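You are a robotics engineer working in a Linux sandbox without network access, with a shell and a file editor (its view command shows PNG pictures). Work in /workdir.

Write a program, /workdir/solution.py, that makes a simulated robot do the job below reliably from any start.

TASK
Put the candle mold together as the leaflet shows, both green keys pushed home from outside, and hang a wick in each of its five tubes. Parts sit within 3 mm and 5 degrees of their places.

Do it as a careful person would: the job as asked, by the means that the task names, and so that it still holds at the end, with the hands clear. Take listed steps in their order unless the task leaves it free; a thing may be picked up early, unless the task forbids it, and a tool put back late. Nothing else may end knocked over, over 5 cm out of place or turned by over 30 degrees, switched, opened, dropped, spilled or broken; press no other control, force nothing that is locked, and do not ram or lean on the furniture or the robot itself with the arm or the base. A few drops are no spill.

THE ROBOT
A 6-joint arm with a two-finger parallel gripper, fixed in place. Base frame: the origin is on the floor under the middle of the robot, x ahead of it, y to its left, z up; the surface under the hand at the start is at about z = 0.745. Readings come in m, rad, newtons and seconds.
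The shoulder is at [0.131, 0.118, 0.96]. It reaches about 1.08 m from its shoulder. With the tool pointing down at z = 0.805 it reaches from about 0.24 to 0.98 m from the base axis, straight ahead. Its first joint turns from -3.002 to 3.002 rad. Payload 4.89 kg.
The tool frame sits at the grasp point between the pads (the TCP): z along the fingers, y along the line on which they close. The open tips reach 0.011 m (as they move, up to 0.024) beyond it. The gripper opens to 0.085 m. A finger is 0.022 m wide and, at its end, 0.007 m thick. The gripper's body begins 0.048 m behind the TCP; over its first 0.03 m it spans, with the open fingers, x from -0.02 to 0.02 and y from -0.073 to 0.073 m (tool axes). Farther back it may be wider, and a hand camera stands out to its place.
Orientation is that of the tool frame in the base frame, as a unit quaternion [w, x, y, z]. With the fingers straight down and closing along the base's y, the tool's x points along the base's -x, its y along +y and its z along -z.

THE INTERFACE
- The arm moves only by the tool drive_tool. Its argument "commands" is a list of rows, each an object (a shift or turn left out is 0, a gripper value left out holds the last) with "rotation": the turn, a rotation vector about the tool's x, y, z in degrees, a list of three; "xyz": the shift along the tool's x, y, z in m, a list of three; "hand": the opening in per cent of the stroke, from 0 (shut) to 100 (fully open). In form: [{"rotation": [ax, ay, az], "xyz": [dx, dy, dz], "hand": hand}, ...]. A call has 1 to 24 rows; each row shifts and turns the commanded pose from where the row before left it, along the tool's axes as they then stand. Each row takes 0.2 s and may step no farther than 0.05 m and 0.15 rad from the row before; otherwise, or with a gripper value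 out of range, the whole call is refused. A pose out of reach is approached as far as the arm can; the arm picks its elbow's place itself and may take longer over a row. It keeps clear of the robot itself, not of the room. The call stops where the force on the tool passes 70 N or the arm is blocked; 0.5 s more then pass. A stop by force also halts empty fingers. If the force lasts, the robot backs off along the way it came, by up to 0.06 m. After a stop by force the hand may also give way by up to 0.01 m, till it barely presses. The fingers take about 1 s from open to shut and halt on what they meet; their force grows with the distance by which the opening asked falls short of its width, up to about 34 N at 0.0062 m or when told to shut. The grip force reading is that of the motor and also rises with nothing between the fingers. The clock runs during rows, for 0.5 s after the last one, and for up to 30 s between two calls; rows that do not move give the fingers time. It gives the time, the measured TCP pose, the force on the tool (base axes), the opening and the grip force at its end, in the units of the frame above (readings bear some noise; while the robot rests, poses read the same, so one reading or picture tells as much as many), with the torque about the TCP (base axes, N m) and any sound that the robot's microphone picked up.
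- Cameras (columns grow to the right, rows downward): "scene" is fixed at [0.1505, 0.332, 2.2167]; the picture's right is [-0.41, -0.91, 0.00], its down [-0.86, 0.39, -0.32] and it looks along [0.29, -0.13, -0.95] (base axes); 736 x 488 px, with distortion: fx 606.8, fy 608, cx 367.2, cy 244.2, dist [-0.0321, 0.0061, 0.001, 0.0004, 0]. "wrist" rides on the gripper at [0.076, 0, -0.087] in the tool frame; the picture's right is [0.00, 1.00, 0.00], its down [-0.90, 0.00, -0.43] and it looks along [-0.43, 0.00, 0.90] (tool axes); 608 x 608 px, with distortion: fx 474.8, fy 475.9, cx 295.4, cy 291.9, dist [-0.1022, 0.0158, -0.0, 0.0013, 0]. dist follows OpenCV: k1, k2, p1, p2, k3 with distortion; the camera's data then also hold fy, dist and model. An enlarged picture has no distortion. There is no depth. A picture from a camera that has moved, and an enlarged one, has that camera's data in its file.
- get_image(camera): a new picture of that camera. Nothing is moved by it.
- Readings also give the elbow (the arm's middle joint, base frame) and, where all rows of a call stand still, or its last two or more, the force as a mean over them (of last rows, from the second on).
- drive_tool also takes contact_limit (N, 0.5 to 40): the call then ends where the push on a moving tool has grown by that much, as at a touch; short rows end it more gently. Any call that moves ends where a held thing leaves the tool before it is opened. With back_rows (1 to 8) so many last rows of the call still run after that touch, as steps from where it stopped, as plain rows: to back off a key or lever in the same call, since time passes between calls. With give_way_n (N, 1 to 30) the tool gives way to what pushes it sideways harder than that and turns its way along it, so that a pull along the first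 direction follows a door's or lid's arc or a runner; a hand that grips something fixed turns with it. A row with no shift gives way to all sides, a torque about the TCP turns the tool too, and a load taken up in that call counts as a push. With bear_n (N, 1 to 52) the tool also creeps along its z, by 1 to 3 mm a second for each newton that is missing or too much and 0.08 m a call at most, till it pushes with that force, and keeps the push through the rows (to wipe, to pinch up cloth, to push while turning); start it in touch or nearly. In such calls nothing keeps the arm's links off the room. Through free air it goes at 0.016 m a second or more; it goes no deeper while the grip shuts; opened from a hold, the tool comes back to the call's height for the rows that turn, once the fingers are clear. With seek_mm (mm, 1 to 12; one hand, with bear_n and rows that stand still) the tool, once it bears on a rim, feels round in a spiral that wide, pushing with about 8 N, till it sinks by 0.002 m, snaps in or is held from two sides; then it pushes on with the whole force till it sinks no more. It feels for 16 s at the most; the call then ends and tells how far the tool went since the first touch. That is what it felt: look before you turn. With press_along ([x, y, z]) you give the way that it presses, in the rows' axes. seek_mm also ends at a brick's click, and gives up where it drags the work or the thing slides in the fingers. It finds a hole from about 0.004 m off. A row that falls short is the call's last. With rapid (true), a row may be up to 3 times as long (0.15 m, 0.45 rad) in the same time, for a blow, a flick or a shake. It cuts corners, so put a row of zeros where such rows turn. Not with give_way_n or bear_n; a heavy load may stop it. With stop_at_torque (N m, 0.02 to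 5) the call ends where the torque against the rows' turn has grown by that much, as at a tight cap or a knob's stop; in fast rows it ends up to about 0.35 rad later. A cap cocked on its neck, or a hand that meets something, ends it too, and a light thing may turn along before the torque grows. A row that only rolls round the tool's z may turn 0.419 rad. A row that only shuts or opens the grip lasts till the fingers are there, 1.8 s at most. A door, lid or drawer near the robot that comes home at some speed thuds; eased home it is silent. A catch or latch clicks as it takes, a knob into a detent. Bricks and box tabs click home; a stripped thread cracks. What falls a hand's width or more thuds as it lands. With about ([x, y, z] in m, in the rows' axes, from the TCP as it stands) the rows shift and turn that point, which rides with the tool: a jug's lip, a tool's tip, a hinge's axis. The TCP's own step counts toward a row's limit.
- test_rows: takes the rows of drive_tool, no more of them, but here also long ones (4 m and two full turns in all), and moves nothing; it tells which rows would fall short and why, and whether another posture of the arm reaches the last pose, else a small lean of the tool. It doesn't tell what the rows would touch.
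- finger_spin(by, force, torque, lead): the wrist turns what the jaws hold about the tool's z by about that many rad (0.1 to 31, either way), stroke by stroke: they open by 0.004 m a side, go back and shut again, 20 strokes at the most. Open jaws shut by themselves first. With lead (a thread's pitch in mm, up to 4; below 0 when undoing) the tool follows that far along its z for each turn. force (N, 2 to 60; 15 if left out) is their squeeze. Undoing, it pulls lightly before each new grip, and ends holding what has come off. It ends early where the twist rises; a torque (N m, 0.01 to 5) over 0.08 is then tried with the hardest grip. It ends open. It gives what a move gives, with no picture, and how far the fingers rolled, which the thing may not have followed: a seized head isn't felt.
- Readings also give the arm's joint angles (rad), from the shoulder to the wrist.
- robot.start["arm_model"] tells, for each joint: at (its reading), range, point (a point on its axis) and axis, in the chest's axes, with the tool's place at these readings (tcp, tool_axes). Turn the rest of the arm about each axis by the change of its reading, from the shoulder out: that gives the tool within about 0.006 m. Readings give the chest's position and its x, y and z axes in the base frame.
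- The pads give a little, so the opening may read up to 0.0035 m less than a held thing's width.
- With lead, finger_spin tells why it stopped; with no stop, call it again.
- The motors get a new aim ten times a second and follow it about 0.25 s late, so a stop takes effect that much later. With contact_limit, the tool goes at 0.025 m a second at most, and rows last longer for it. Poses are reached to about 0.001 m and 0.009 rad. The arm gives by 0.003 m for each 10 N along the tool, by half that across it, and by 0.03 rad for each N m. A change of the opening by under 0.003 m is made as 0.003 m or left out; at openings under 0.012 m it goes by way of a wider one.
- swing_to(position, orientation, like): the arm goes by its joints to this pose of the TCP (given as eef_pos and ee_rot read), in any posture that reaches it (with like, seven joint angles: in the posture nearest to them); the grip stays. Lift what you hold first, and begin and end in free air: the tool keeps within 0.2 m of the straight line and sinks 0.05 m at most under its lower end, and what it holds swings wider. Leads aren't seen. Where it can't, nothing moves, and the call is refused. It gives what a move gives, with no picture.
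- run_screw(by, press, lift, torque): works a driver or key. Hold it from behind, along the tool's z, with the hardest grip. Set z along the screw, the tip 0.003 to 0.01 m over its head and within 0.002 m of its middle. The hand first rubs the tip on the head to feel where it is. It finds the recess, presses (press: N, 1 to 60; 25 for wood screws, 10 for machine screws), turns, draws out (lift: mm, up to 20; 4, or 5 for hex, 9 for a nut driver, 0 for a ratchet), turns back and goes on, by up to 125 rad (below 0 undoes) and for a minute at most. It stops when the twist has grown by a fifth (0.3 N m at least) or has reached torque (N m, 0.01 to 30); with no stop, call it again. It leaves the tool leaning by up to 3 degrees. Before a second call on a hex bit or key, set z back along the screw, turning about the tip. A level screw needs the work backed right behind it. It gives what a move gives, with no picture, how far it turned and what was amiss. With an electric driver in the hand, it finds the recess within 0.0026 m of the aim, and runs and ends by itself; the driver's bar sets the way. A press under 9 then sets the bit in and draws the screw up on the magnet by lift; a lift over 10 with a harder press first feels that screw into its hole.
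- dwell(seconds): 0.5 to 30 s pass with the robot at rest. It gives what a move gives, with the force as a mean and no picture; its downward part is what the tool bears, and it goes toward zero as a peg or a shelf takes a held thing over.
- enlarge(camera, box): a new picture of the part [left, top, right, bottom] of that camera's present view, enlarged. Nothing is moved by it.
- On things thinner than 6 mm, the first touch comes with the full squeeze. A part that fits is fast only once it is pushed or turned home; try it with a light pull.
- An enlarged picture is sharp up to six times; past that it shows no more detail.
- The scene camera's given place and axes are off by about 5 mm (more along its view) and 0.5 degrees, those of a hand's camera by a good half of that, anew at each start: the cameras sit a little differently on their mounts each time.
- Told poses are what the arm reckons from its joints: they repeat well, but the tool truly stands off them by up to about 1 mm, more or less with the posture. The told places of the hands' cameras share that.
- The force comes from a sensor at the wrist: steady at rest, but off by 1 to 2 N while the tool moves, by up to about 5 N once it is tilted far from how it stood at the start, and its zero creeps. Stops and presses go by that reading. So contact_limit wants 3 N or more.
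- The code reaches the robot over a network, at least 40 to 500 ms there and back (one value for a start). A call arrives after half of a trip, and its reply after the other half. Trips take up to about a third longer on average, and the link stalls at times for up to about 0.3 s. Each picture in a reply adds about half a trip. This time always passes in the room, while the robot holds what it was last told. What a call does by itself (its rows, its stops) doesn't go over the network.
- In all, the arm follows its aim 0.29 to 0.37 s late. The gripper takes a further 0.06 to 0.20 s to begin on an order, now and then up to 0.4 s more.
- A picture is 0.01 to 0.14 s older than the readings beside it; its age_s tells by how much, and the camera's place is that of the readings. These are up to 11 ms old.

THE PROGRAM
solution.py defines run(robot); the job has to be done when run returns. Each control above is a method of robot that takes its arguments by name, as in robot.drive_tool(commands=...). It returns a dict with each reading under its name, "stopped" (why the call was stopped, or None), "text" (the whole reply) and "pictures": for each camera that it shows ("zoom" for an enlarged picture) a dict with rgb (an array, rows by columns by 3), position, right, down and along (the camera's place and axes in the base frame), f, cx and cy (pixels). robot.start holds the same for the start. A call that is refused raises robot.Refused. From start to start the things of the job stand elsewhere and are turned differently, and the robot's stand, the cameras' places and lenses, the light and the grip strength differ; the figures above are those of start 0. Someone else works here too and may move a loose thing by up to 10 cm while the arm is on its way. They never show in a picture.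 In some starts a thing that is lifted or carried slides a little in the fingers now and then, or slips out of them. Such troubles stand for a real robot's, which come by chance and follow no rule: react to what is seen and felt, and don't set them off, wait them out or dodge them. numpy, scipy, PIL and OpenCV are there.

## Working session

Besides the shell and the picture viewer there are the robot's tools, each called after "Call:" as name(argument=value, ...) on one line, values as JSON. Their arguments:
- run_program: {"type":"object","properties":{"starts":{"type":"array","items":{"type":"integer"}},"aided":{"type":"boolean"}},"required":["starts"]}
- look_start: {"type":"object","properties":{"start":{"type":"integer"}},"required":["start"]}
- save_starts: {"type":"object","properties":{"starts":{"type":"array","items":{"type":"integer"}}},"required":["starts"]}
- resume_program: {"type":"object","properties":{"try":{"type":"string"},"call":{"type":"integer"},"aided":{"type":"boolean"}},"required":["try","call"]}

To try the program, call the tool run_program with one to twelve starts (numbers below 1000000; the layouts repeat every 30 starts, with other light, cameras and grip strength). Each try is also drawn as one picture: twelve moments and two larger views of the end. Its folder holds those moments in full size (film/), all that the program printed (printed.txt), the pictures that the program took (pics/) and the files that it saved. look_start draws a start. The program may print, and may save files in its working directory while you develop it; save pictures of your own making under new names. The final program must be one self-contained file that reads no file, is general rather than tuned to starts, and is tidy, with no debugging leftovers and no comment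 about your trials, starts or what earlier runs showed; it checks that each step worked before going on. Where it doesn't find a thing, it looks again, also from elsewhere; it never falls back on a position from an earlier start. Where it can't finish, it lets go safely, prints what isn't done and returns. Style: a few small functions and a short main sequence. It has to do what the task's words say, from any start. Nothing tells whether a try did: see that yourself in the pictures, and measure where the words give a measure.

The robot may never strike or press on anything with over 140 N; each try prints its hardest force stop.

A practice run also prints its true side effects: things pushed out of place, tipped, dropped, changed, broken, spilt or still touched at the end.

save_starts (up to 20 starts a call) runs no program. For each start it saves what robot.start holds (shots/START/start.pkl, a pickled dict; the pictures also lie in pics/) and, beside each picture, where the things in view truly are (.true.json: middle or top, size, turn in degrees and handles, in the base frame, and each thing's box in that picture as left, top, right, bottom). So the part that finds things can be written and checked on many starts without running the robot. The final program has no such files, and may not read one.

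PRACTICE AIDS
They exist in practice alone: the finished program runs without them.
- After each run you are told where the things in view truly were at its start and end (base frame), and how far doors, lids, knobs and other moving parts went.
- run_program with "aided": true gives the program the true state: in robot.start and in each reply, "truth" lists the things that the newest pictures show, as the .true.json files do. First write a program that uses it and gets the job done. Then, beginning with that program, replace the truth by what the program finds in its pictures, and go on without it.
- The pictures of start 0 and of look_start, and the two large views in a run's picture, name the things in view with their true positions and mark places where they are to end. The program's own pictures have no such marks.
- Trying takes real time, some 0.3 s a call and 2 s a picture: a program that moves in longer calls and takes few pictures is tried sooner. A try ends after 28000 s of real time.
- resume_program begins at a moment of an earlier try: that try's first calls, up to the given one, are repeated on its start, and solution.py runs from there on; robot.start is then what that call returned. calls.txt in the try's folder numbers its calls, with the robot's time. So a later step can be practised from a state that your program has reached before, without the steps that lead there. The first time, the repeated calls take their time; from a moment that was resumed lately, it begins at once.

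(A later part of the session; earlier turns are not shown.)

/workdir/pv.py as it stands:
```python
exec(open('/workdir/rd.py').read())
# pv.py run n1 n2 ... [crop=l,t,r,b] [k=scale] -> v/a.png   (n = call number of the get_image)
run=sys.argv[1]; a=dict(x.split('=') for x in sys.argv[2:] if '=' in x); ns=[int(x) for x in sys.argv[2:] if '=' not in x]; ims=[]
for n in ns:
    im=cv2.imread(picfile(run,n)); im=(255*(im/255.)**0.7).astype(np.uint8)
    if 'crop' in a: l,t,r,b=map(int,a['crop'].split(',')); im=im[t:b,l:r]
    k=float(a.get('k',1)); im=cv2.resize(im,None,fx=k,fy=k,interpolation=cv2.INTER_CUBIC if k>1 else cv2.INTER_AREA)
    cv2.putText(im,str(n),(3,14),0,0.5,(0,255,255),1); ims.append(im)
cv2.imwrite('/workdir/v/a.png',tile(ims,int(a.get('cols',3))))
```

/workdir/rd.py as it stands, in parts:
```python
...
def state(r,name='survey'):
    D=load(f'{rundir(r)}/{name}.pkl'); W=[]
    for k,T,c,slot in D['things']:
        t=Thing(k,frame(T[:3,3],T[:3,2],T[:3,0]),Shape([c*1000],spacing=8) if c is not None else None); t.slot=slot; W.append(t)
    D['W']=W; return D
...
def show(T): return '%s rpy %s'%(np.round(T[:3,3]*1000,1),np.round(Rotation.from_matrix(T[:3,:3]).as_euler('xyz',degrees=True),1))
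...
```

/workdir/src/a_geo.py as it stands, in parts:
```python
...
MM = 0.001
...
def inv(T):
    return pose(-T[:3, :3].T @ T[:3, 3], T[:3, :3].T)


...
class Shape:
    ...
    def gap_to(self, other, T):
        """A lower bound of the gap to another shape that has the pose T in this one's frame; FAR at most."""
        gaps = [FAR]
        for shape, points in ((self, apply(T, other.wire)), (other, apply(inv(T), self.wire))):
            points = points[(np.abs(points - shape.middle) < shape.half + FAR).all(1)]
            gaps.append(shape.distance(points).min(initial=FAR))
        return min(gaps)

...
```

View /workdir/runs/016_start22/film.png

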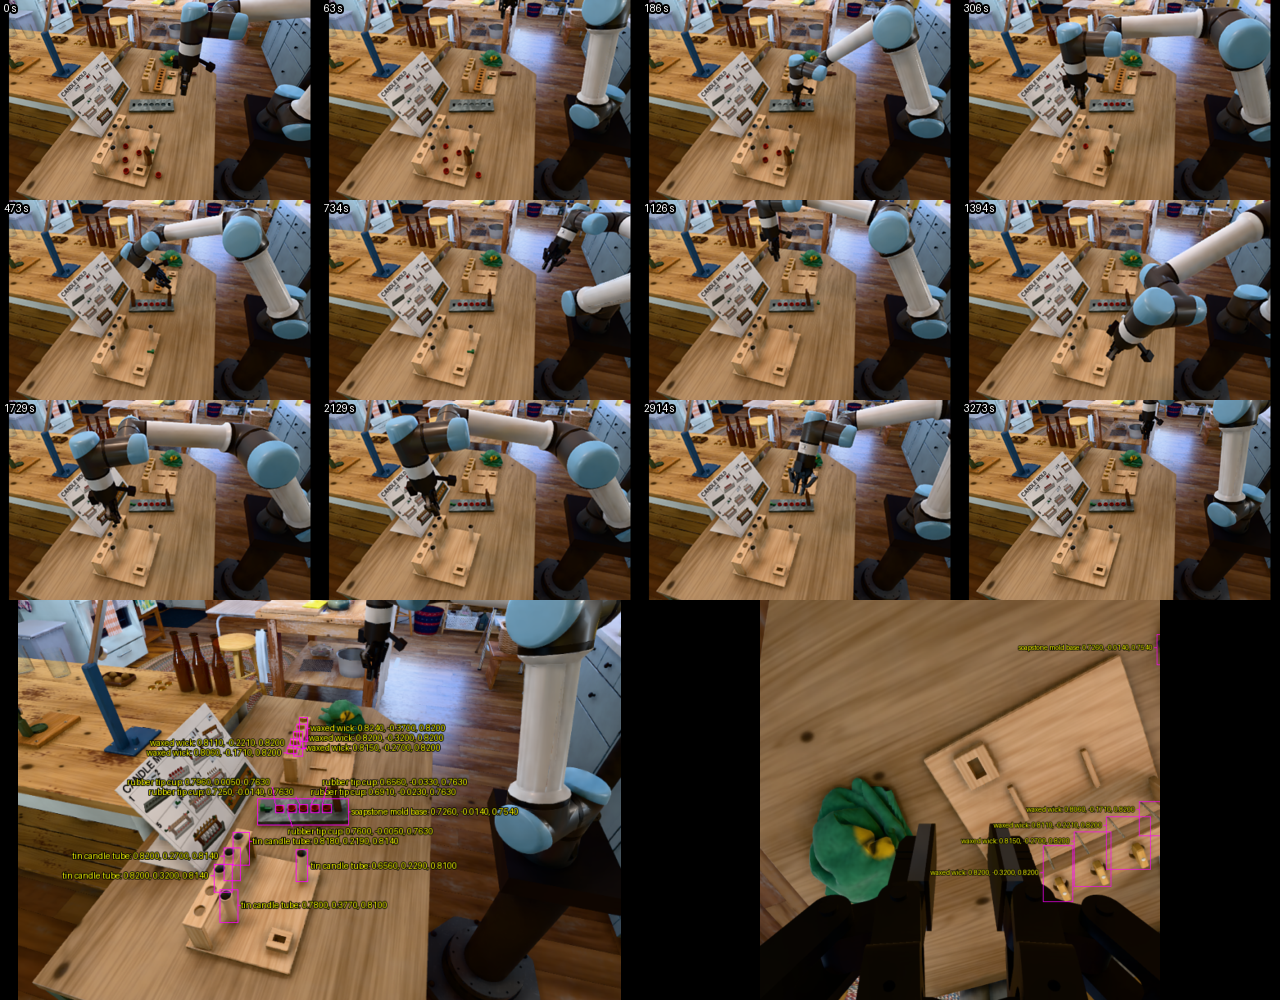

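```bash
cd /workdir && for s in 14 15 16 17 18 21 22 23 24 26 29 6; do echo "== $s"; grep -E "found key|plan key|touch|set down key|TROUBLE|held key" runs/016_start$s/log.txt | cut -c1-130 | head -40; done 2>&1 | grep -v "held key" | head -170
```

```text
== 14
  found key [556, 450, 752] tilt 90 slot None [104s #37]
  found key [553, -149, 753] tilt 90 slot None [117s #37]
TROUBLE the hand was stopped: stopped in row 7: the held thing left the tool; the commanded pose is now the measured one [206s #49
TROUBLE the cup is no longer in the fingers [355s #107]
TROUBLE the hand was stopped: stopped in row 8: the held thing left the tool; the commanded pose is now the measured one [439s #14
plan key [556, 450, 752] tilt 90 slot None cost 1.38 tip [-6.2  2.1 12.4] slant 45 way 1 [981s #301]
  set down key [443, 184, 755] tilt 0 slot None [-198.6  171.4  -18. ] 1.2 deg [1034s #319]
plan key [443, 184, 755] tilt 0 slot None cost 0.33 tip [-13.7   0.    3.5] slant 0 way 1 [1041s #320]
  touch 0.5
  set down key [603, 84, 863] tilt 0 slot None [-114.7    0.9   90. ] 0.2 deg [1097s #339]
plan key [553, -149, 753] tilt 90 slot None cost 1.32 tip [-6.2  2.1 12.4] slant 45 way 1 [1132s #339]
  set down key [443, 184, 755] tilt 0 slot None [-199.7  170.9  -18. ] 0.3 deg [1186s #357]
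plan key [443, 184, 755] tilt 0 slot None cost 0.33 tip [-13.7   0.    3.5] slant 0 way 1 [1192s #358]
  touch 0.8
  set down key [795, 193, 863] tilt 0 slot None [115.3   0.5  90. ] 0.1 deg [1236s #377]
== 15
  found key [642, 321, 767] tilt 0 slot None [150s #37]
  found key [586, -271, 767] tilt 0 slot None [175s #37]
TROUBLE the hand was stopped: stopped in row 10: the held thing left the tool; the commanded pose is now the measured one [263s #5
TROUBLE the hand was stopped: stopped in row 14: the held thing left the tool; the commanded pose is now the measured one [448s #1
plan key [642, 321, 767] tilt 0 slot None cost 0.32 tip [-13.7   0.    3.5] slant 0 way 1 [1037s #279]
  touch 0.8
  set down key [532, 123, 863] tilt 0 slot None [-114.9   -0.3   90. ] 0.1 deg [1095s #298]
plan key [586, -271, 767] tilt 0 slot None cost 0.02 tip [-6.2  0.   3.5] slant 0 way 1 [1173s #298]
  set down key [402, 274, 755] tilt 0 slot None [-296.   69.  -18.] 0.1 deg [1234s #317]
plan key [402, 274, 755] tilt 0 slot None cost 0.29 tip [-13.7   0.    3.5] slant 0 way 1 [1237s #318]
  touch 0.9
  set down key [722, 14, 863] tilt 0 slot None [114.8  -0.5  90. ] 1.0 deg [1295s #337]
== 16
  found key [560, 385, 766] tilt 0 slot None [132s #37]
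  found key [563, -257, 767] tilt 0 slot None [159s #37]
TROUBLE a cup is not where it was [515s #124]
plan key [560, 385, 766] tilt 0 slot None cost 0.75 tip [-13.7   0.    3.5] slant 0 way 1 [919s #243]
  touch -0.3
  set down key [503, 142, 863] tilt 0 slot None [114.6  -0.3  90. ] 0.4 deg [980s #262]
TROUBLE no key can be taken [1026s #262]
TROUBLE no key can be taken [1073s #262]
TROUBLE no key can be taken [1121s #262]
TROUBLE no key can be taken [1160s #262]
TROUBLE no key can be taken [1221s #262]
TROUBLE no key can be taken [1260s #262]
== 17
  found key [556, 368, 765] tilt 0 slot None [135s #37]
  found key [501, -143, 754] tilt 0 slot None [163s #37]
plan key [501, -143, 754] tilt 0 slot None cost 0.40 tip [-13.7   0.    7. ] slant 0 way 1 [773s #213]
  touch 0.0
  set down key [498, 38, 863] tilt 0 slot None [114.9   0.1  90. ] 0.2 deg [848s #232]
plan key [556, 368, 765] tilt 0 slot None cost 0.67 tip [-6.2 -0.  11.5] slant 0 way 1 [898s #232]
  set down key [398, 285, 755] tilt 0 slot None [  46.3 -263.4  -18. ] 0.5 deg [963s #250]
plan key [398, 285, 755] tilt 0 slot None cost 0.32 tip [-13.7   0.    3.5] slant 0 way 1 [968s #251]
  touch 0.1
  set down key [677, 168, 863] tilt 0 slot None [-116.2   -0.4   90. ] 0.4 deg [1015s #270]
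TROUBLE the hand was stopped: stopped in row 9: the held thing left the tool; the commanded pose is now the measured one [1518s #4
== 18
  found key [533, 346, 755] tilt 0 slot None [118s #41]
  found key [620, -243, 767] tilt 0 slot None [141s #41]
plan key [620, -243, 767] tilt 0 slot None cost 0.34 tip [-13.7   0.    3.5] slant 0 way 1 [720s #215]
  touch 0.9
  set down key [691, -42, 863] tilt 0 slot None [-115.1    0.7   90. ] 0.0 deg [796s #235]
plan key [533, 346, 755] tilt 0 slot None cost 0.85 tip [-13.7   0.    3.5] slant 0 way 1 [810s #235]
TROUBLE the fingers met something on their way to the key [835s #241]
  found key [533, 346, 755] tilt 0 slot None [863s #250]
plan key [533, 346, 755] tilt 0 slot None cost 0.03 tip [-6.2  0.   3.5] slant 0 way 1 [960s #250]
  set down key [485, 69, 755] tilt 0 slot None [ 40.5 173.9 -18. ] 0.0 deg [1016s #268]
plan key [485, 69, 755] tilt 0 slot None cost 0.32 tip [-13.7   0.    3.5] slant 0 way 1 [1022s #269]
  touch 1.1
  set down key [646, 176, 863] tilt 0 slot None [117.5  -0.7  90. ] 0.0 deg [1068s #288]
plan key [646, 176, 863] tilt 0 slot None cost 0.36 tip [-13.7   0.    3.5] slant 0 way 1 [1069s #288]
  touch -4.3
TROUBLE the key cannot be set down as it sits in the fingers [1126s #306]
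  found key [482, 50, 755] tilt 0 slot None [1172s #323]
plan key [482, 50, 755] tilt 0 slot None cost 0.36 tip [-13.7   0.    3.5] slant 0 way 1 [1182s #323]
  touch -4.3
  touch 0.3
  set down key [645, 177, 863] tilt 0 slot None [117.7   0.4  90. ] 0.1 deg [1242s #347]
plan key [645, 177, 863] tilt 0 slot None cost 0.36 tip [-13.7   0.    3.5] slant 0 way 1 [1242s #347]
== 21
  found key [655, 354, 766] tilt 0 slot None [160s #37]
  found key [492, -364, 753] tilt 90 slot None [182s #37]
TROUBLE a cup is not where it was [395s #100]
plan key [655, 354, 766] tilt 0 slot None cost 0.62 tip [-7.4  0.   7.2] slant 15 way 1 [818s #222]
  set down key [403, 283, 756] tilt 0 slot None [ 303.3 -178.9  -18. ] 0.2 deg [886s #240]
plan key [403, 283, 756] tilt 0 slot None cost 0.29 tip [-13.7   0.    3.5] slant 0 way 1 [893s #241]
  touch 0.1
  set down key [721, -34, 864] tilt 0 slot None [-112.8   -0.5   90. ] 0.5 deg [947s #260]
plan key [492, -364, 753] tilt 90 slot None cost 1.46 tip [-6.2  3.5 11. ] slant 45 way 1 [994s #260]
  set down key [401, 285, 756] tilt 0 slot None [ 312.4 -179.2  -18. ] 0.8 deg [1061s #279]
plan key [401, 285, 756] tilt 0 slot None cost 0.34 tip [-13.7   0.    3.5] slant 0 way 1 [1067s #280]
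  touch 0.2
  set down key [518, 48, 864] tilt 0 slot None [114.8  -0.3  90. ] 0.3 deg [1122s #299]
== 22
  found key [641, 299, 766] tilt 0 slot None [134s #37]
  found key [674, -313, 766] tilt 0 slot None [163s #37]
plan key [674, -313, 766] tilt 0 slot None cost 0.37 tip [-13.7   0.    3.5] slant 0 way 1 [850s #227]
  touch 0.3
  set down key [834, 15, 863] tilt 0 slot None [116.6  -0.6  90. ] 0.6 deg [911s #246]
plan key [834, 15, 863] tilt 0 slot None cost 0.29 tip [-13.7   0.    3.5] slant 0 way 1 [920s #246]
TROUBLE the key cannot be set down as it sits in the fingers [982s #263]
plan key [641, 299, 766] tilt 0 slot None cost 0.78 tip [-12.7   0.    6.7] slant 15 way 1 [1374s #432]
  touch -5.7
TROUBLE a key is not where it was [1441s #452]
  found key [570, -88, 752] tilt 90 slot None [1466s #461]
plan key [570, -88, 752] tilt 90 slot None cost 1.37 tip [-6.2  3.5 11. ] slant 45 way 1 [1837s #613]
  set down key [503, 117, 755] tilt 0 slot None [-180.5  189.6  -18. ] 0.8 deg [1905s #631]
plan key [503, 117, 755] tilt 0 slot None cost 0.32 tip [-13.7   0.    3.5] slant 0 way 1 [2048s #707]
  touch -5.1
TROUBLE a key is not where it was [2105s #727]
TROUBLE no key can be taken [2593s #887]
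TROUBLE no key can be taken [2999s #1039]
TROUBLE no key can be taken [3382s #1190]
TROUBLE no key can be taken [3823s #1344]
== 23
  found key [699, 371, 767] tilt 0 slot None [140s #37]
  found key [603, -236, 767] tilt 0 slot None [163s #37]
TROUBLE the hand was stopped: stopped in row 13: the held thing left the tool; the commanded pose is now the measured one [576s #1
plan key [603, -236, 767] tilt 0 slot None cost 0.36 tip [-13.7   0.    3.5] slant 0 way 1 [819s #233]
  touch 4.4
  set down key [766, 21, 863] tilt 0 slot None [-114.9    0.6   90. ] 0.3 deg [888s #252]
plan key [699, 371, 767] tilt 0 slot None cost 0.87 tip [-11.5   0.   10.4] slant 45 way 1 [954s #252]
  set down key [450, 208, 755] tilt 0 slot None [259.5 -17.4 -18. ] 0.2 deg [1019s #271]
plan key [450, 208, 755] tilt 0 slot None cost 0.30 tip [-13.7   0.    3.5] slant 0 way 1 [1024s #272]
  touch 0.4
  set down key [570, 122, 863] tilt 0 slot None [115.2   0.7  90. ] 0.1 deg [1082s #291]
TROUBLE the hand was stopped: stopped in row 5: the held thing left the tool; the commanded pose is now the measured one [1235s #3
== 24
  found key [515, 481, 755] tilt 0 slot None [143s #37]
  found key [624, -240, 766] tilt 0 slot None [173s #37]
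TROUBLE the hand was stopped: stopped in row 4: the held thing left the tool; the commanded pose is now the measured one [340s #83
plan key [624, -240, 766] tilt 0 slot None cost 0.33 tip [-13.7   0.    3.5] slant 0 way 1 [905s #245]
  touch 1.2
  set down key [719, -1, 862] tilt 0 slot None [-115.7   -0.5   90. ] 0.1 deg [968s #264]
plan key [515, 481, 755] tilt 0 slot None cost 0.79 tip [-13.7   0.    3.5] slant 0 way 1 [978s #264]
  touch 1.3
  set down key [655, 208, 862] tilt 0 slot None [113.3  -0.3  90. ] 0.3 deg [1043s #285]
== 26
  found key [506, 306, 756] tilt 88 slot None [145s #36]
  found key [531, -427, 767] tilt 0 slot None [170s #36]
TROUBLE the post does not go in [657s #190]
plan key [531, -427, 767] tilt 0 slot None cost 0.33 tip [-13.7   0.    3.5] slant 0 way 1 [895s #261]
  touch 1.4
  set down key [549, -64, 863] tilt 0 slot None [115.4  -0.1  90. ] 0.4 deg [952s #281]
plan key [506, 306, 756] tilt 88 slot None cost 1.46 tip [-6.2 -2.  10. ] slant 90 way 1 [1046s #281]
  set down key [401, -257, 752] tilt 90 slot None [137.3 252.1 -11. ] 0.2 deg [1115s #299]
plan key [401, -257, 752] tilt 90 slot None cost 1.38 tip [-6.2 -3.5 11. ] slant 45 way 1 [1192s #300]
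TROUBLE a key is not where it was [1220s #305]
  found key [470, -312, 752] tilt 90 slot None [1240s #314]
plan key [470, -312, 752] tilt 90 slot None cost 1.54 tip [-6.2 -1.7 15.5] slant 60 way 1 [1279s #314]
  set down key [403, -433, 755] tilt 0 slot None [ 40.9 394.5 -18. ] 0.2 deg [1350s #332]
plan key [403, -433, 755] tilt 0 slot None cost 0.34 tip [-13.7   0.    3.5] slant 0 way 1 [1353s #333]
TROUBLE the hand was stopped: stopped in row 12: the held thing left the tool; the commanded pose is now the measured one [1382s #
  found key [499, -452, 752] tilt 90 slot None [1407s #353]
plan key [499, -452, 752] tilt 90 slot None cost 1.82 tip [-6.2  3.2 12.9] slant 60 way 1 [1444s #353]
  set down key [404, -259, 755] tilt 0 slot None [129.3 237.7 -18. ] 0.1 deg [1511s #373]
plan key [404, -259, 755] tilt 0 slot None cost 0.33 tip [-13.7   0.    3.5] slant 0 way 1 [1515s #374]
TROUBLE the hand was stopped: stopped in row 16: the held thing left the tool; the commanded pose is now the measured one [1544s #
  found key [814, -219, 752] tilt 84 slot None [1566s #394]
TROUBLE no key can be taken [1631s #394]
TROUBLE no key can be taken [1693s #394]
TROUBLE no key can be taken [1755s #394]
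== 29
  found key [660, 436, 766] tilt 0 slot None [113s #37]
  found key [678, -114, 767] tilt 0 slot None [137s #37]
TROUBLE the hand was stopped: stopped in row 5: the held thing left the tool; the commanded pose is now the measured one [488s #14
plan key [660, 436, 766] tilt 0 slot None cost 0.31 tip [-13.7   0.    3.5] slant 0 way 1 [897s #253]
  touch 0.0
  set down key [808, 221, 863] tilt 0 slot None [115.9   0.1  90. ] 0.0 deg [956s #272]
plan key [678, -114, 767] tilt 0 slot None cost 0.36 tip [-13.7   0.    3.5] slant 0 way 1 [966s #272]
  touch 1.6
  set down key [641, 74, 863] tilt 0 slot None [-115.8   -0.3   90. ] 0.6 deg [1019s #291]
```

```bash
cd /workdir && awk '/plan key \[674/,/TROUBLE/' runs/016_start22/log.txt | cut -c1-170 | head -60
```

```text
plan key [674, -313, 766] tilt 0 slot None cost 0.37 tip [-13.7   0.    3.5] slant 0 way 1 [850s #227]
    grip 26.0 -> 25.5 F [ 0.4  0.3 -1.4] 
    drive 12  off [-1.2  0.2  0.7] 0.26 F [ 0.7  0.2 -1. ] 
    look #230
  track key [ 0.5 -0.5  0. ] 0.4 deg, score 1.41
    drive 9  off [-0.4  0.4 -0.2] 0.48 F [-0.8  0.1 -0.7] 
    look #232
  track key [0.4 0.1 0. ] 0.1 deg, score 1.42
    drive 8 {'contact_limit': 6} off [-0.4  0.2  0.2] 0.30 F [ 0.1 -0.7 -1.1] 
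    grip 7.0 -> 14.0 F [ 0.1 -0.3 -0.7] 
  gripped 14.0 of 14.0
    drive 19  off [-0.2  0.6  0.3] 0.30 F [-0.1  0.2 -1.7] 
    look #236
  held key [-0.2 -0.5 -0.5] [-0.  1.  0.] score 1.43
    drive 15  off [ 0.6 -0.2 -0.4] 0.18 F [-0.4 -1.1 -1.7] 
    look #238
  held key [-0.2 -0.5 -0.5] [0.  1.2 0. ] score 1.43
  anchor base [ 0.1 -0.8  0. ] 0.00 deg 58 0.79
    drive 5  off [ 0.2  0.6 -0.3] 0.27 F [-0.1 -0.2 -1. ] 
    look #240
  held key [-0.2 -0.5 -0.5] [0.  1.3 0. ] score 1.44
  anchor base [ 0.1 -0.1  0. ] 0.00 deg 28 0.78
  anchor base [ 0.1 -0.2  0. ] 0.02 deg 28 0.78
    drive 4  off [ 0.4  0.5 -0.8] 0.30 F [ 0.1 -0.3 -0.6] 
    drive 17 {'contact_limit': 3} off [0.3 0.5 5.3] 0.40 F [ 0.5 -0.1 -0.3] stopped in row 12: the force on the tool changed by as much as was ask
  touch 0.3
    drive 23 {'contact_limit': 7} off [-0.7 -0.6  0.1] 0.42 F [1.8 0.1 1.4] 
  home: short by -2.8 F [1.8 0.1 1.4] 
    grip 22.0 -> 22.1 F [ 0.1 -0.4 -0.5] 
    drive 8  off [-0.6  0.  -1.1] 0.31 F [ 0.1  0.2 -1.3] 
    look #246
  track key [2.7 0.1 0. ] 0.6 deg, score 1.34
  set down key [834, 15, 863] tilt 0 slot None [116.6  -0.6  90. ] 0.6 deg [911s #246]
  tactic 2 2 0.5 [911s #246]
plan key [834, 15, 863] tilt 0 slot None cost 0.29 tip [-13.7   0.    3.5] slant 0 way 1 [920s #246]
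    grip 26.0 -> 26.0 F [-0.5  0.3 -1.5] 
    drive 5  off [-0.8 -0.2 -0.6] 0.59 F [-0.2 -0.1 -0.8] 
    look #249
  track key [0.1 0.1 0. ] 0.2 deg, score 1.35
    drive 5  off [-1.1  0.1 -0.5] 0.45 F [ 0.1 -0.3 -0.2] 
    look #251
  track key [0.1 0.  0. ] 0.2 deg, score 1.34
    drive 8 {'contact_limit': 6} off [-0.2  0.1 -0.4] 0.27 F [ 0.5 -0.7 -0.1] 
    grip 7.0 -> 14.0 F [ 0.4 -0.2 -0.2] 
  gripped 14.0 of 14.0
    drive 9  off [ 0.1 -0.  -0.5] 0.15 F [-0.5  0.2 -2.6] 
    look #255
  held key [-0.2 -0.3  0.1] [-0.  -0.9 -0. ] score 0.97
    drive 6  off [-0.8 -0.1 -0.6] 0.31 F [ 0.   0.2 -1.8] 
    look #257
  held key [-0.1 -0.4 -0.2] [ 0.   0.3 -0. ] score 0.95
  anchor base [ 0.  -0.1  0. ] 0.00 deg 63 0.08
  anchor base [ 0.2 -0.7  0. ] 0.30 deg 63 0.14
    drive 17  off [ 1.   0.8 -0.4] 0.22 F [ 0.3 -0.8 -2.8] 
    look #259
  held key [-0.6 -0.5 -3.7] [ 0.   0.6 -0. ] score 1.01
locate base 0 0.41 False [964s #259]
    drive 6  off [-0.   0.1  0.2] 0.38 F [ 0.  -0.1 -2.1] 
    look #261
  held key [0.9 0.  2.4] [-0.  -6.6 -0. ] score 1.01
```

```bash
cd /workdir && export OMP_NUM_THREADS=1 OPENBLAS_NUM_THREADS=1; cat > t.py <<'E'
exec(open('/workdir/rd.py').read())
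for r,n in (('016_start16','end'),('016_start26','end'),('016_start18','s235')):
    D=state(r,n); W=D['W']
    trays=[t for t in W if t.kind.endswith('tray')]
    print(r,D['call'])
    for t in W:
        if t.kind=='key' and t.slot is None:
            tr=min(trays,key=lambda a:np.linalg.norm(a.middle-t.middle))
            print('  key in',tr.kind,show(inv(tr.T)@t.T),'world',show(t.T))
            for o in W:
                if o is not t and np.linalg.norm(o.middle-t.middle)<0.1+o.shape.radius: print('    near',o.kind,show(inv(tr.T)@o.T), 'gap %.1f'%(o.shape.gap_to(t.shape,inv(o.T)@t.T)/MM))
E
python3 t.py; for s in 14 15 17 23 24 26 29; do echo == $s; grep -A12 TROUBLE runs/016_start$s/log.txt | grep -v "^    " | cut -c1-100 | grep -E "TROUBLE" ; grep -E "^plan|found|TROUBLE" runs/016_start$s/log.txt | grep -B1 -A3 TROUBLE | cut -c1-120; done | head -120
```

```text
016_start16 262
  key in wick tray [-166.9  -39.7   -0.2] rpy [ 0.  -0.  60.8] world [ 560.7 -261.3  757.2] rpy [ 0.  -0.  62.4]
    near wick tray [0. 0. 0.] rpy [0. 0. 0.] gap -0.2
016_start26 394
  key in wick tray [ 75.9 179.1  -6.3] rpy [83.6 -0.4 60.8] world [ 802.6 -218.5  750.5] rpy [83.6 -0.4 60.9]
    near base [-84.2 275.7   6. ] rpy [  0.    0.  147.9] gap 30.0
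    near wick tray [0. 0. 0.] rpy [0. 0. 0.] gap 30.0
    near leaflet [ 99.6 280.2 -12. ] rpy [0.  0.  3.6] gap 11.7
    near wick [ 0.4 99.7 98.6] rpy [-0.  0. -0.] gap 30.0
    near post [  7.3 218.3   6. ] rpy [  0.    0.  147.9] gap 30.0
    near plate [-84.2 275.7  96. ] rpy [  0.    0.  147.9] gap 30.0
016_start18 235
  key in tube tray [-232.6  -26.8  -12.1] rpy [  0.   -0.  144.4] world [536.9 342.7 745.1] rpy [  0.   -0.  144.4]
    near tube tray [0. 0. 0.] rpy [0. 0. 0.] gap 18.3
    near tube [-176.8 -127.3    0.3] rpy [  0.    0.  -74.4] gap 30.0
== 14
TROUBLE the hand was stopped: stopped in row 7: the held thing left the tool; the commanded pose is 
TROUBLE the cup is no longer in the fingers [355s #107]
TROUBLE the hand was stopped: stopped in row 8: the held thing left the tool; the commanded pose is 
plan cup [702, 447, 767] tilt 0 slot None cost 0.06 tip [ 0.   0.  10.3] slant 0 way 1 [158s #37]
TROUBLE the hand was stopped: stopped in row 7: the held thing left the tool; the commanded pose is now the measured one
  found cup [636, 102, 763] tilt 0 slot 0 [241s #60]
plan cup [690, 397, 766] tilt 0 slot None cost 0.07 tip [ 0.   0.  10.3] slant 0 way 1 [244s #60]
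plan cup [649, 408, 767] tilt 0 slot None cost 0.09 tip [ 0.   0.  10.3] slant 0 way 1 [287s #79]
plan cup [573, 393, 767] tilt 0 slot None cost 0.24 tip [ 0.   0.  11.8] slant 0 way 1 [334s #98]
TROUBLE the cup is no longer in the fingers [355s #107]
  found cup [573, 393, 766] tilt 0 slot None [375s #116]
plan cup [675, 344, 767] tilt 0 slot None cost 0.26 tip [ 0.   0.  11.8] slant 0 way 1 [377s #116]
plan cup [573, 393, 766] tilt 0 slot None cost 0.30 tip [ 0.   0.  11.8] slant 0 way 1 [422s #135]
TROUBLE the hand was stopped: stopped in row 8: the held thing left the tool; the commanded pose is now the measured one
  found cup [542, 393, 753] tilt 180 slot None [465s #155]
plan cup [542, 393, 753] tilt 180 slot None cost 1.45 tip [2.1 0.  6.9] slant 135 way 1 [491s #155]
plan cup [443, 182, 757] tilt 90 slot None cost 0.76 tip [ 2.6  0.  11.8] slant 60 way 1 [549s #174]
== 15
TROUBLE the hand was stopped: stopped in row 10: the held thing left the tool; the commanded pose is
TROUBLE the hand was stopped: stopped in row 14: the held thing left the tool; the commanded pose is
plan cup [479, 405, 755] tilt 0 slot None cost 0.06 tip [ 0.   0.  10.3] slant 0 way 1 [210s #37]
TROUBLE the hand was stopped: stopped in row 10: the held thing left the tool; the commanded pose is now the measured on
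  found cup [565, 104, 763] tilt 0 slot 0 [293s #62]
plan cup [503, 466, 755] tilt 0 slot None cost 0.06 tip [ 0.   0.  10.3] slant 0 way 1 [294s #62]
plan cup [676, 481, 767] tilt 0 slot None cost 0.35 tip [ 0.4  0.  11.8] slant 15 way 1 [350s #81]
plan cup [499, 318, 755] tilt 0 slot None cost 0.22 tip [ 3.   0.  10.3] slant 0 way 1 [427s #102]
TROUBLE the hand was stopped: stopped in row 14: the held thing left the tool; the commanded pose is now the measured on
  found cup [492, 324, 754] tilt 0 slot None [476s #121]
plan cup [492, 324, 754] tilt 0 slot None cost 0.08 tip [ 0.   0.  10.3] slant 0 way 1 [483s #121]
plan cup [552, 314, 767] tilt 0 slot None cost 0.65 tip [ 0.4  0.  11.8] slant 15 way 1 [540s #140]
== 17
TROUBLE the hand was stopped: stopped in row 9: the held thing left the tool; the commanded pose is 
plan wick [722, -228, 819] tilt 0 slot None cost 0.14 tip [0. 0. 5.] slant 0 way 1 [1501s #430]
TROUBLE the hand was stopped: stopped in row 9: the held thing left the tool; the commanded pose is now the measured one
  found wick [721, -226, 820] tilt 0 slot None [1544s #449]
plan wick [713, -77, 820] tilt 0 slot None cost 0.19 tip [0.  0.  3.5] slant 0 way 1 [1544s #449]
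plan wick [721, -226, 820] tilt 0 slot None cost 0.17 tip [0.  0.  3.5] slant 0 way 1 [1605s #468]
== 23
TROUBLE the hand was stopped: stopped in row 13: the held thing left the tool; the commanded pose is
TROUBLE the hand was stopped: stopped in row 5: the held thing left the tool; the commanded pose is 
plan post [582, -118, 820] tilt 0 slot None cost -0.00 tip [ 0.  0. 57.] slant 0 way 1 [556s #161]
TROUBLE the hand was stopped: stopped in row 13: the held thing left the tool; the commanded pose is now the measured on
  found post [532, -38, 756] tilt 90 slot None [606s #180]
plan post [532, -38, 756] tilt 90 slot None cost 1.03 tip [-1.1  0.  62.7] slant 45 way 1 [607s #180]
plan plate [695, -202, 772] tilt 0 slot None cost 1.15 tip [  0.   -1.2 -10.6] slant 12 way 2 [698s #204]
--
plan tube [674, 262, 810] tilt 0 slot None cost 0.07 tip [ 0.  0. 97.] slant 0 way 1 [1218s #333]
TROUBLE the hand was stopped: stopped in row 5: the held thing left the tool; the commanded pose is now the measured one
  found tube [672, 263, 810] tilt 0 slot None [1258s #352]
plan tube [770, 371, 815] tilt 0 slot None cost 0.18 tip [ 0.  0. 97.] slant 0 way 1 [1259s #352]
plan tube [770, 421, 815] tilt 0 slot None cost 0.15 tip [ 0.  0. 97.] slant 0 way 1 [1321s #371]
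== 24
TROUBLE the hand was stopped: stopped in row 4: the held thing left the tool; the commanded pose is 
plan cup [579, 360, 765] tilt 0 slot None cost 0.27 tip [ 0.   0.  11.8] slant 0 way 1 [315s #75]
TROUBLE the hand was stopped: stopped in row 4: the held thing left the tool; the commanded pose is now the measured one
  found cup [580, 360, 765] tilt 0 slot None [364s #94]
plan cup [580, 360, 765] tilt 0 slot None cost 0.25 tip [ 3.   0.  10.3] slant 0 way 1 [372s #94]
plan cup [655, 518, 765] tilt 0 slot None cost 0.78 tip [ 0.   0.  11.8] slant 0 way 1 [438s #113]
== 26
TROUBLE the post does not go in [657s #190]
TROUBLE a key is not where it was [1220s #305]
TROUBLE the hand was stopped: stopped in row 12: the held thing left the tool; the commanded pose is
TROUBLE the hand was stopped: stopped in row 16: the held thing left the tool; the commanded pose is
TROUBLE no key can be taken [1631s #394]
TROUBLE no key can be taken [1693s #394]
TROUBLE no key can be taken [1755s #394]
plan post [430, -493, 756] tilt 90 slot None cost 0.95 tip [-1.1  0.  62.7] slant 45 way 1 [558s #155]
TROUBLE the post does not go in [657s #190]
  found post [409, -266, 807] tilt 0 slot None [715s #210]
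plan post [409, -266, 807] tilt 0 slot None cost -0.02 tip [ 0.  0. 57.] slant 0 way 1 [716s #210]
plan plate [647, -398, 771] tilt 0 slot None cost 1.30 tip [  0.   -1.2 -10.6] slant 12 way 2 [795s #233]
--
plan key [401, -257, 752] tilt 90 slot None cost 1.38 tip [-6.2 -3.5 11. ] slant 45 way 1 [1192s #300]
TROUBLE a key is not where it was [1220s #305]
  found key [470, -312, 752] tilt 90 slot None [1240s #314]
plan key [470, -312, 752] tilt 90 slot None cost 1.54 tip [-6.2 -1.7 15.5] slant 60 way 1 [1279s #314]
plan key [403, -433, 755] tilt 0 slot None cost 0.34 tip [-13.7   0.    3.5] slant 0 way 1 [1353s #333]
TROUBLE the hand was stopped: stopped in row 12: the held thing left the tool; the commanded pose is now the measured on
  found key [499, -452, 752] tilt 90 slot None [1407s #353]
plan key [499, -452, 752] tilt 90 slot None cost 1.82 tip [-6.2  3.2 12.9] slant 60 way 1 [1444s #353]
plan key [404, -259, 755] tilt 0 slot None cost 0.33 tip [-13.7   0.    3.5] slant 0 way 1 [1515s #374]
TROUBLE the hand was stopped: stopped in row 16: the held thing left the tool; the commanded pose is now the measured on
  found key [814, -219, 752] tilt 84 slot None [1566s #394]
TROUBLE no key can be taken [1631s #394]
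TROUBLE no key can be taken [1693s #394]
TROUBLE no key can be taken [1755s #394]
== 29
TROUBLE the hand was stopped: stopped in row 5: the held thing left the tool; the commanded pose is 
plan post [707, 471, 820] tilt 0 slot None cost -0.02 tip [ 0.  0. 57.] slant 0 way 1 [466s #139]
TROUBLE the hand was stopped: stopped in row 5: the held thing left the tool; the commanded pose is now the measured one
  found post [703, 472, 819] tilt 0 slot None [589s #168]
plan post [660, -229, 824] tilt 0 slot None cost 0.01 tip [ 0.  0. 57.] slant 0 way 1 [590s #168]
plan post [703, 472, 819] tilt 0 slot None cost -0.01 tip [ 0.  0. 57.] slant 0 way 1 [683s #196]
```

```bash
cd /workdir && for s in 14 15 26; do echo == $s; grep -B9 -E "TROUBLE the (hand was|cup is no)" runs/016_start$s/log.txt | cut -c1-150; done
```

```text
== 14
  gripped 21.1 of 25.0
    drive 19  off [-0.4 -0.6  0.5] 0.49 F [-0.1  0.  -0.1] 
    look #46
  held cup [-0.  -0.2  1. ] [-0.   0.3  0. ] score 1.35
    drive 15  off [ 0.9 -0.5 -0.7] 0.34 F [-0.1 -0.1  0.3] 
    look #48
  held cup [ 0.1 -0.2  0.9] [-0.   0.3 -0. ] score 1.30
  anchor base [ 0.1 -0.1  0. ] 0.01 deg 295 0.91
    drive 10  off [ 0.7 -0.5 10.7] 0.35 F [0.5 0.1 0.5] stopped in row 7: the held thing left the tool; the commanded pose is now the measured one
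TROUBLE the hand was stopped: stopped in row 7: the held thing left the tool; the commanded pose is now the measured one [206s #49]
--
    drive 9  off [-1.  -0.8 -0.5] 0.18 F [ 0.4 -0.4  0.3] 
    look #103
  track cup [ 0.2 -0.7  0. ] 0.0 deg, score 1.32
    drive 8 {'contact_limit': 6} off [-0.4 -0.6  0.1] 0.58 F [-0.1 -0.5  0.9] 
    grip 21.5 -> 21.6 F [-0.3 -1.1  2.3] 
  gripped 21.6 of 25.0
    drive 19  off [-0.2 -0.7 -0.1] 0.17 F [ 0.2 -0.3  0.5] 
    look #107
  held cup [ 0.6  1.8 -0.4] [-0.   7.3  0. ] score 0.41
TROUBLE the cup is no longer in the fingers [355s #107]
--
  track cup [-0.2 -0.2  0. ] 0.0 deg, score 1.30
    drive 9  off [-0.2 -0.5  0.1] 0.34 F [-0.1 -0.3  1.4] 
    look #140
  track cup [0.2 0.1 0. ] 0.0 deg, score 1.34
    drive 9 {'contact_limit': 6} off [-0.1 -0.  -0.5] 0.34 F [0.  0.3 0.3] 
    grip 21.5 -> 24.0 F [0.6 0.  1. ] stopped in row 2: the held thing left the tool; the commanded pose is now the measured one
    grip 21.5 -> 24.8 F [0.5 0.2 0.9] 
  gripped 24.8 of 25.0
    drive 19  off [ -0.2  -0.3 -82.3] 0.32 F [-0.2 -0.4  0.6] stopped in row 8: the held thing left the tool; the commanded pose is now the measured o
TROUBLE the hand was stopped: stopped in row 8: the held thing left the tool; the commanded pose is now the measured one [439s #144]
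== 15
  gripped 22.4 of 25.0
    drive 20  off [0.7 1.  0. ] 0.16 F [-0.3  1.   0.3] 
    look #47
  held cup [-1.6  0.1  1.8] [ 0.  -0.2 -0. ] score 1.38
    drive 15  off [ 2.7  1.7 -0.2] 0.37 F [0.3 0.7 0.3] 
    look #49
  held cup [-1.4  0.1  1.6] [ 0.  -0.2  0. ] score 1.35
  anchor base [-0.1 -0.2  0. ] 0.01 deg 405 0.95
    drive 10  off [ 0.4  0.7 -0.2] 0.46 F [-0.1  0.3  0.4] stopped in row 10: the held thing left the tool; the commanded pose is now the measured one
TROUBLE the hand was stopped: stopped in row 10: the held thing left the tool; the commanded pose is now the measured one [263s #50]
--
    look #105
  track cup [-0.4  0.2  0. ] 0.0 deg, score 1.22
    drive 10  off [-0.1 -0.5  0.2] 0.28 F [0.  0.9 0. ] 
    look #107
  track cup [-0.8 -0.   0. ] 0.0 deg, score 1.40
    drive 9 {'contact_limit': 6} off [ 0.4 -0.3  0.2] 0.27 F [-0.1  1.1  0.6] 
    grip 21.5 -> 22.1 F [-0.1  1.3  1.1] 
  gripped 22.1 of 25.0
    drive 20  off [ -0.3  -0.7 -33.3] 0.27 F [-0.1  0.6  0.1] stopped in row 14: the held thing left the tool; the commanded pose is now the measured 
TROUBLE the hand was stopped: stopped in row 14: the held thing left the tool; the commanded pose is now the measured one [448s #110]
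== 26
    look #338
  track key [0.3 0.1 0. ] 0.1 deg, score 1.43
    drive 8 {'contact_limit': 6} off [-0.4  0.1  0.1] 0.32 F [ 0.2 -0.1  0.5] 
    grip 7.0 -> 14.0 F [0.4 0.1 0.2] 
  gripped 14.0 of 14.0
    drive 20  off [-0.1 -0.5 -0.1] 0.32 F [ 0.1  0.  -0.1] 
    look #342
  held key [ 0.4  0.1 -0. ] [-0.  1.  0.] score 1.43
    drive 24  off [-173.8 -146.9    5.5] 54.63 F [-0.3  0.4 -0.6] stopped in row 12: the held thing left the tool; the commanded pose is now the measu
TROUBLE the hand was stopped: stopped in row 12: the held thing left the tool; the commanded pose is now the measured one [1382s #343]
--
    look #379
  track key [0.3 0.2 0. ] 0.1 deg, score 1.41
    drive 8 {'contact_limit': 6} off [-0.3  0.1 -0.4] 0.28 F [ 1.  -0.6  0. ] 
    grip 7.0 -> 14.0 F [ 0.9 -0.6 -0.2] 
  gripped 14.0 of 14.0
    drive 20  off [-0.8  0.6 -0.8] 0.28 F [ 0.6 -0.1 -0.4] 
    look #383
  held key [-0.  -0.1 -0.1] [ 0.   0.4 -0. ] score 1.42
    drive 22  off [-62.7 -30.9  13.2] 16.34 F [-0.5 -0.8 -0.1] stopped in row 16: the held thing left the tool; the commanded pose is now the measured
TROUBLE the hand was stopped: stopped in row 16: the held thing left the tool; the commanded pose is now the measured one [1544s #384]
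```

```bash
cd /workdir && awk '/plan post \[430/,/TROUBLE/' runs/016_start26/log.txt | cut -c1-150 | grep -v "look #" | head -50; awk '/plan key \[533/,/TROUBLE/' runs/016_start18/log.txt | cut -c1-150 | head -10
```

```text
plan post [430, -493, 756] tilt 90 slot None cost 0.95 tip [-1.1  0.  62.7] slant 45 way 1 [558s #155]
    grip 48.0 -> 48.0 F [ 0.1  0.1 -1.1] 
    drive 15  off [-1.9  1.5 -2.5] 0.36 F [ 2.9  1.3 -2.4] 
  track post [-0.   0.6  0. ] 0.0 deg, score 1.29
    drive 10  off [-1.6  2.  -2.2] 0.37 F [ 2.5  1.3 -2. ] 
  track post [ 0.5 -0.   0. ] 0.1 deg, score 1.36
    drive 9 {'contact_limit': 6} off [-1.4  2.2 -2.3] 0.32 F [ 2.8  1.1 -2.4] 
    grip 29.0 -> 36.0 F [ 2.8  1.3 -2.4] 
  gripped 36.0 of 36.0
    drive 20  off [-1.4  1.9 -2. ] 0.27 F [ 3.   0.9 -3.5] 
  held post [0.5 0.5 0.3] [-0.   3.4  0. ] score 1.34
    drive 18  off [-0.7  0.2  1.4] 0.52 F [ 2.1 -1.5  0.7] 
  held post [-0.  -0.2 -0. ] [ 0.  -0.1 -0. ] score 1.34
  anchor base [-0.1 -0.2  0. ] 0.00 deg 24 0.75
  anchor base [-0. -0.  0.] 0.22 deg 24 0.75
    drive 10  off [-0.1  0.8  0.3] 0.18 F [ 2.3 -1.5  0.5] 
  held post [-0.  -0.2 -0. ] [ 0.  -0.1 -0. ] score 1.35
  anchor base [0. 0. 0.] 0.00 deg 2 0.00
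  anchor base [0. 0. 0.] 0.00 deg 2 0.00
    drive 3  off [-0.2  0.8 -0. ] 0.16 F [ 2.3 -1.7  0.6] 
    drive 16 {'contact_limit': 6} off [-0.5  0.6 19.3] 0.09 F [ 1.8 -1.2  2.7] stopped in row 5: the force on the tool changed by as much as was aske
  home: short by 14.3 F [ 1.8 -1.2  2.7] stopped
    drive 4  off [ 0.9 -0.4 -0. ] 0.16 F [ 1.4 -2.   0.2] 
  held post [-0.  -0.6 -0. ] [ 0.  -0.1 -0. ] score 1.35
  anchor base [0. 0. 0.] 0.00 deg 2 0.00
  anchor base [0. 0. 0.] 0.00 deg 2 0.00
    drive 3  off [0.3 0.2 0.5] 0.15 F [ 1.9 -1.7  1.2] 
    drive 16 {'contact_limit': 6} off [-0.3  0.  19.3] 0.15 F [ 1.6 -1.3  2.7] stopped in row 5: the force on the tool changed by as much as was aske
  home: short by 14.3 F [ 1.6 -1.3  2.7] stopped
    drive 4  off [ 0.9  0.  -0.1] 0.15 F [ 1.5 -1.   0. ] 
  held post [-0.  -0.7 -0. ] [-0.  -0.1  0. ] score 1.37
  anchor base [0. 0. 0.] 0.00 deg 3 0.27
  anchor base [0. 0. 0.] 0.00 deg 3 0.27
    drive 3  off [ 0.9  0.1 -0.2] 0.15 F [ 2.  -0.6  1.2] 
    drive 16 {'contact_limit': 6} off [ 0.9 -0.1 19.3] 0.13 F [ 2.4 -0.8  2. ] stopped in row 5: the force on the tool changed by as much as was aske
  home: short by 14.3 F [ 2.4 -0.8  2. ] stopped
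    drive 4  off [-0.7 -0.1 -0.1] 0.36 F [ 1.7 -1.6  0.4] 
  held post [ 0.  -0.6  0. ] [ 0.  -0.1 -0. ] score 1.34
  anchor base [0. 0. 0.] 0.00 deg 2 0.00
  anchor base [0. 0. 0.] 0.00 deg 2 0.00
    drive 3  off [-0.5 -0.1 -0.2] 0.39 F [ 1.8 -1.7  0.4] 
    drive 16 {'contact_limit': 6} off [-0.4  0.  19.3] 0.25 F [ 1.9 -0.5  0.6] stopped in row 5: the force on the tool changed by as much as was aske
  home: short by 14.3 F [ 1.9 -0.5  0.6] stopped
    drive 4  off [ 0.4  0.  -0. ] 0.15 F [ 1.3 -1.   0.9] 
  held post [-0.  -0.7  0. ] [ 0.  -0.1  0. ] score 1.35
  anchor base [0. 0. 0.] 0.00 deg 3 0.27
  anchor base [0. 0. 0.] 0.00 deg 3 0.27
    drive 3  off [-0.1  0.  -0.3] 0.23 F [ 1.3 -1.   0.5] 
    drive 16 {'contact_limit': 6} off [-0.2 -0.1 19.5] 0.15 F [ 2.  -1.2  1.4] stopped in row 5: the force on the tool changed by as much as was aske
  home: short by 14.5 F [ 2.  -1.2  1.4] stopped
plan key [533, 346, 755] tilt 0 slot None cost 0.85 tip [-13.7   0.    3.5] slant 0 way 1 [810s #235]
    grip 26.0 -> 26.1 F [-0.1  0.5 -0.5] 
    drive 17  off [ 0.9 -0.1  1. ] 0.36 F [0.5 0.  0. ] 
    look #238
  track key [0.6 0.2 0. ] 0.4 deg, score 1.38
    drive 10  off [ 0.3  0.6 -0. ] 0.28 F [-0.1  0.4  0.1] 
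    look #240
  track key [ 0.5 -0.1  0. ] 0.2 deg, score 1.42
    drive 8 {'contact_limit': 6} off [0.7 0.1 7.5] 0.46 F [-0.6  0.4  1.3] stopped in row 8: the force on the tool changed by as much as was aske
TROUBLE the fingers met something on their way to the key [835s #241]
```

```bash
cd /workdir && export OMP_NUM_THREADS=1 OPENBLAS_NUM_THREADS=1; grep -n "look #" runs/016_start26/log.txt | awk -F'#' '$2>160 && $2<180' | tr '\n' ' '; python3 pv.py 016_start26 160 164 166 168 171 174 cols=3 k=0.8
```

```text
280:    look #164 283:    look #166 288:    look #168 296:    look #172 304:    look #176 Traceback (most recent call last):
  File "/workdir/pv.py", line 5, in <module>
    im=cv2.imread(picfile(run,n)); im=(255*(im/255.)**0.7).astype(np.uint8)
                  ~~~~~~~^^^^^^^
  File "<string>", line 35, in picfile
KeyError: 170
```

View /workdir/v/a.png

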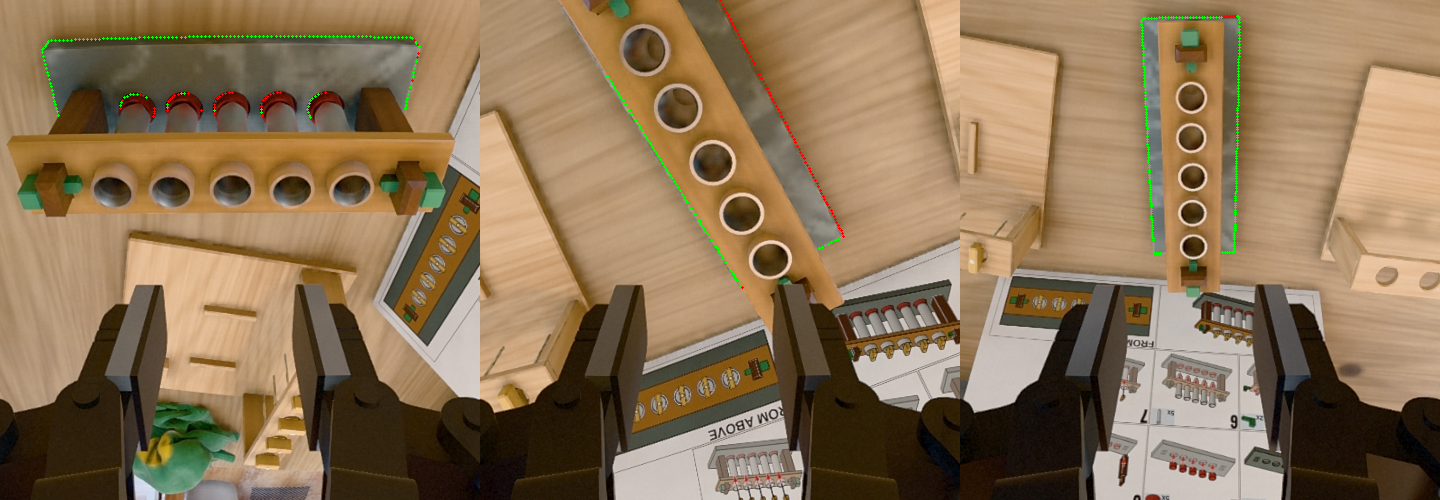

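```bash
cd /workdir && export OMP_NUM_THREADS=1 OPENBLAS_NUM_THREADS=1; python3 pv.py 016_start26 160 164 166 168 172 176 cols=3 k=0.8
```

```text
(no output)
```

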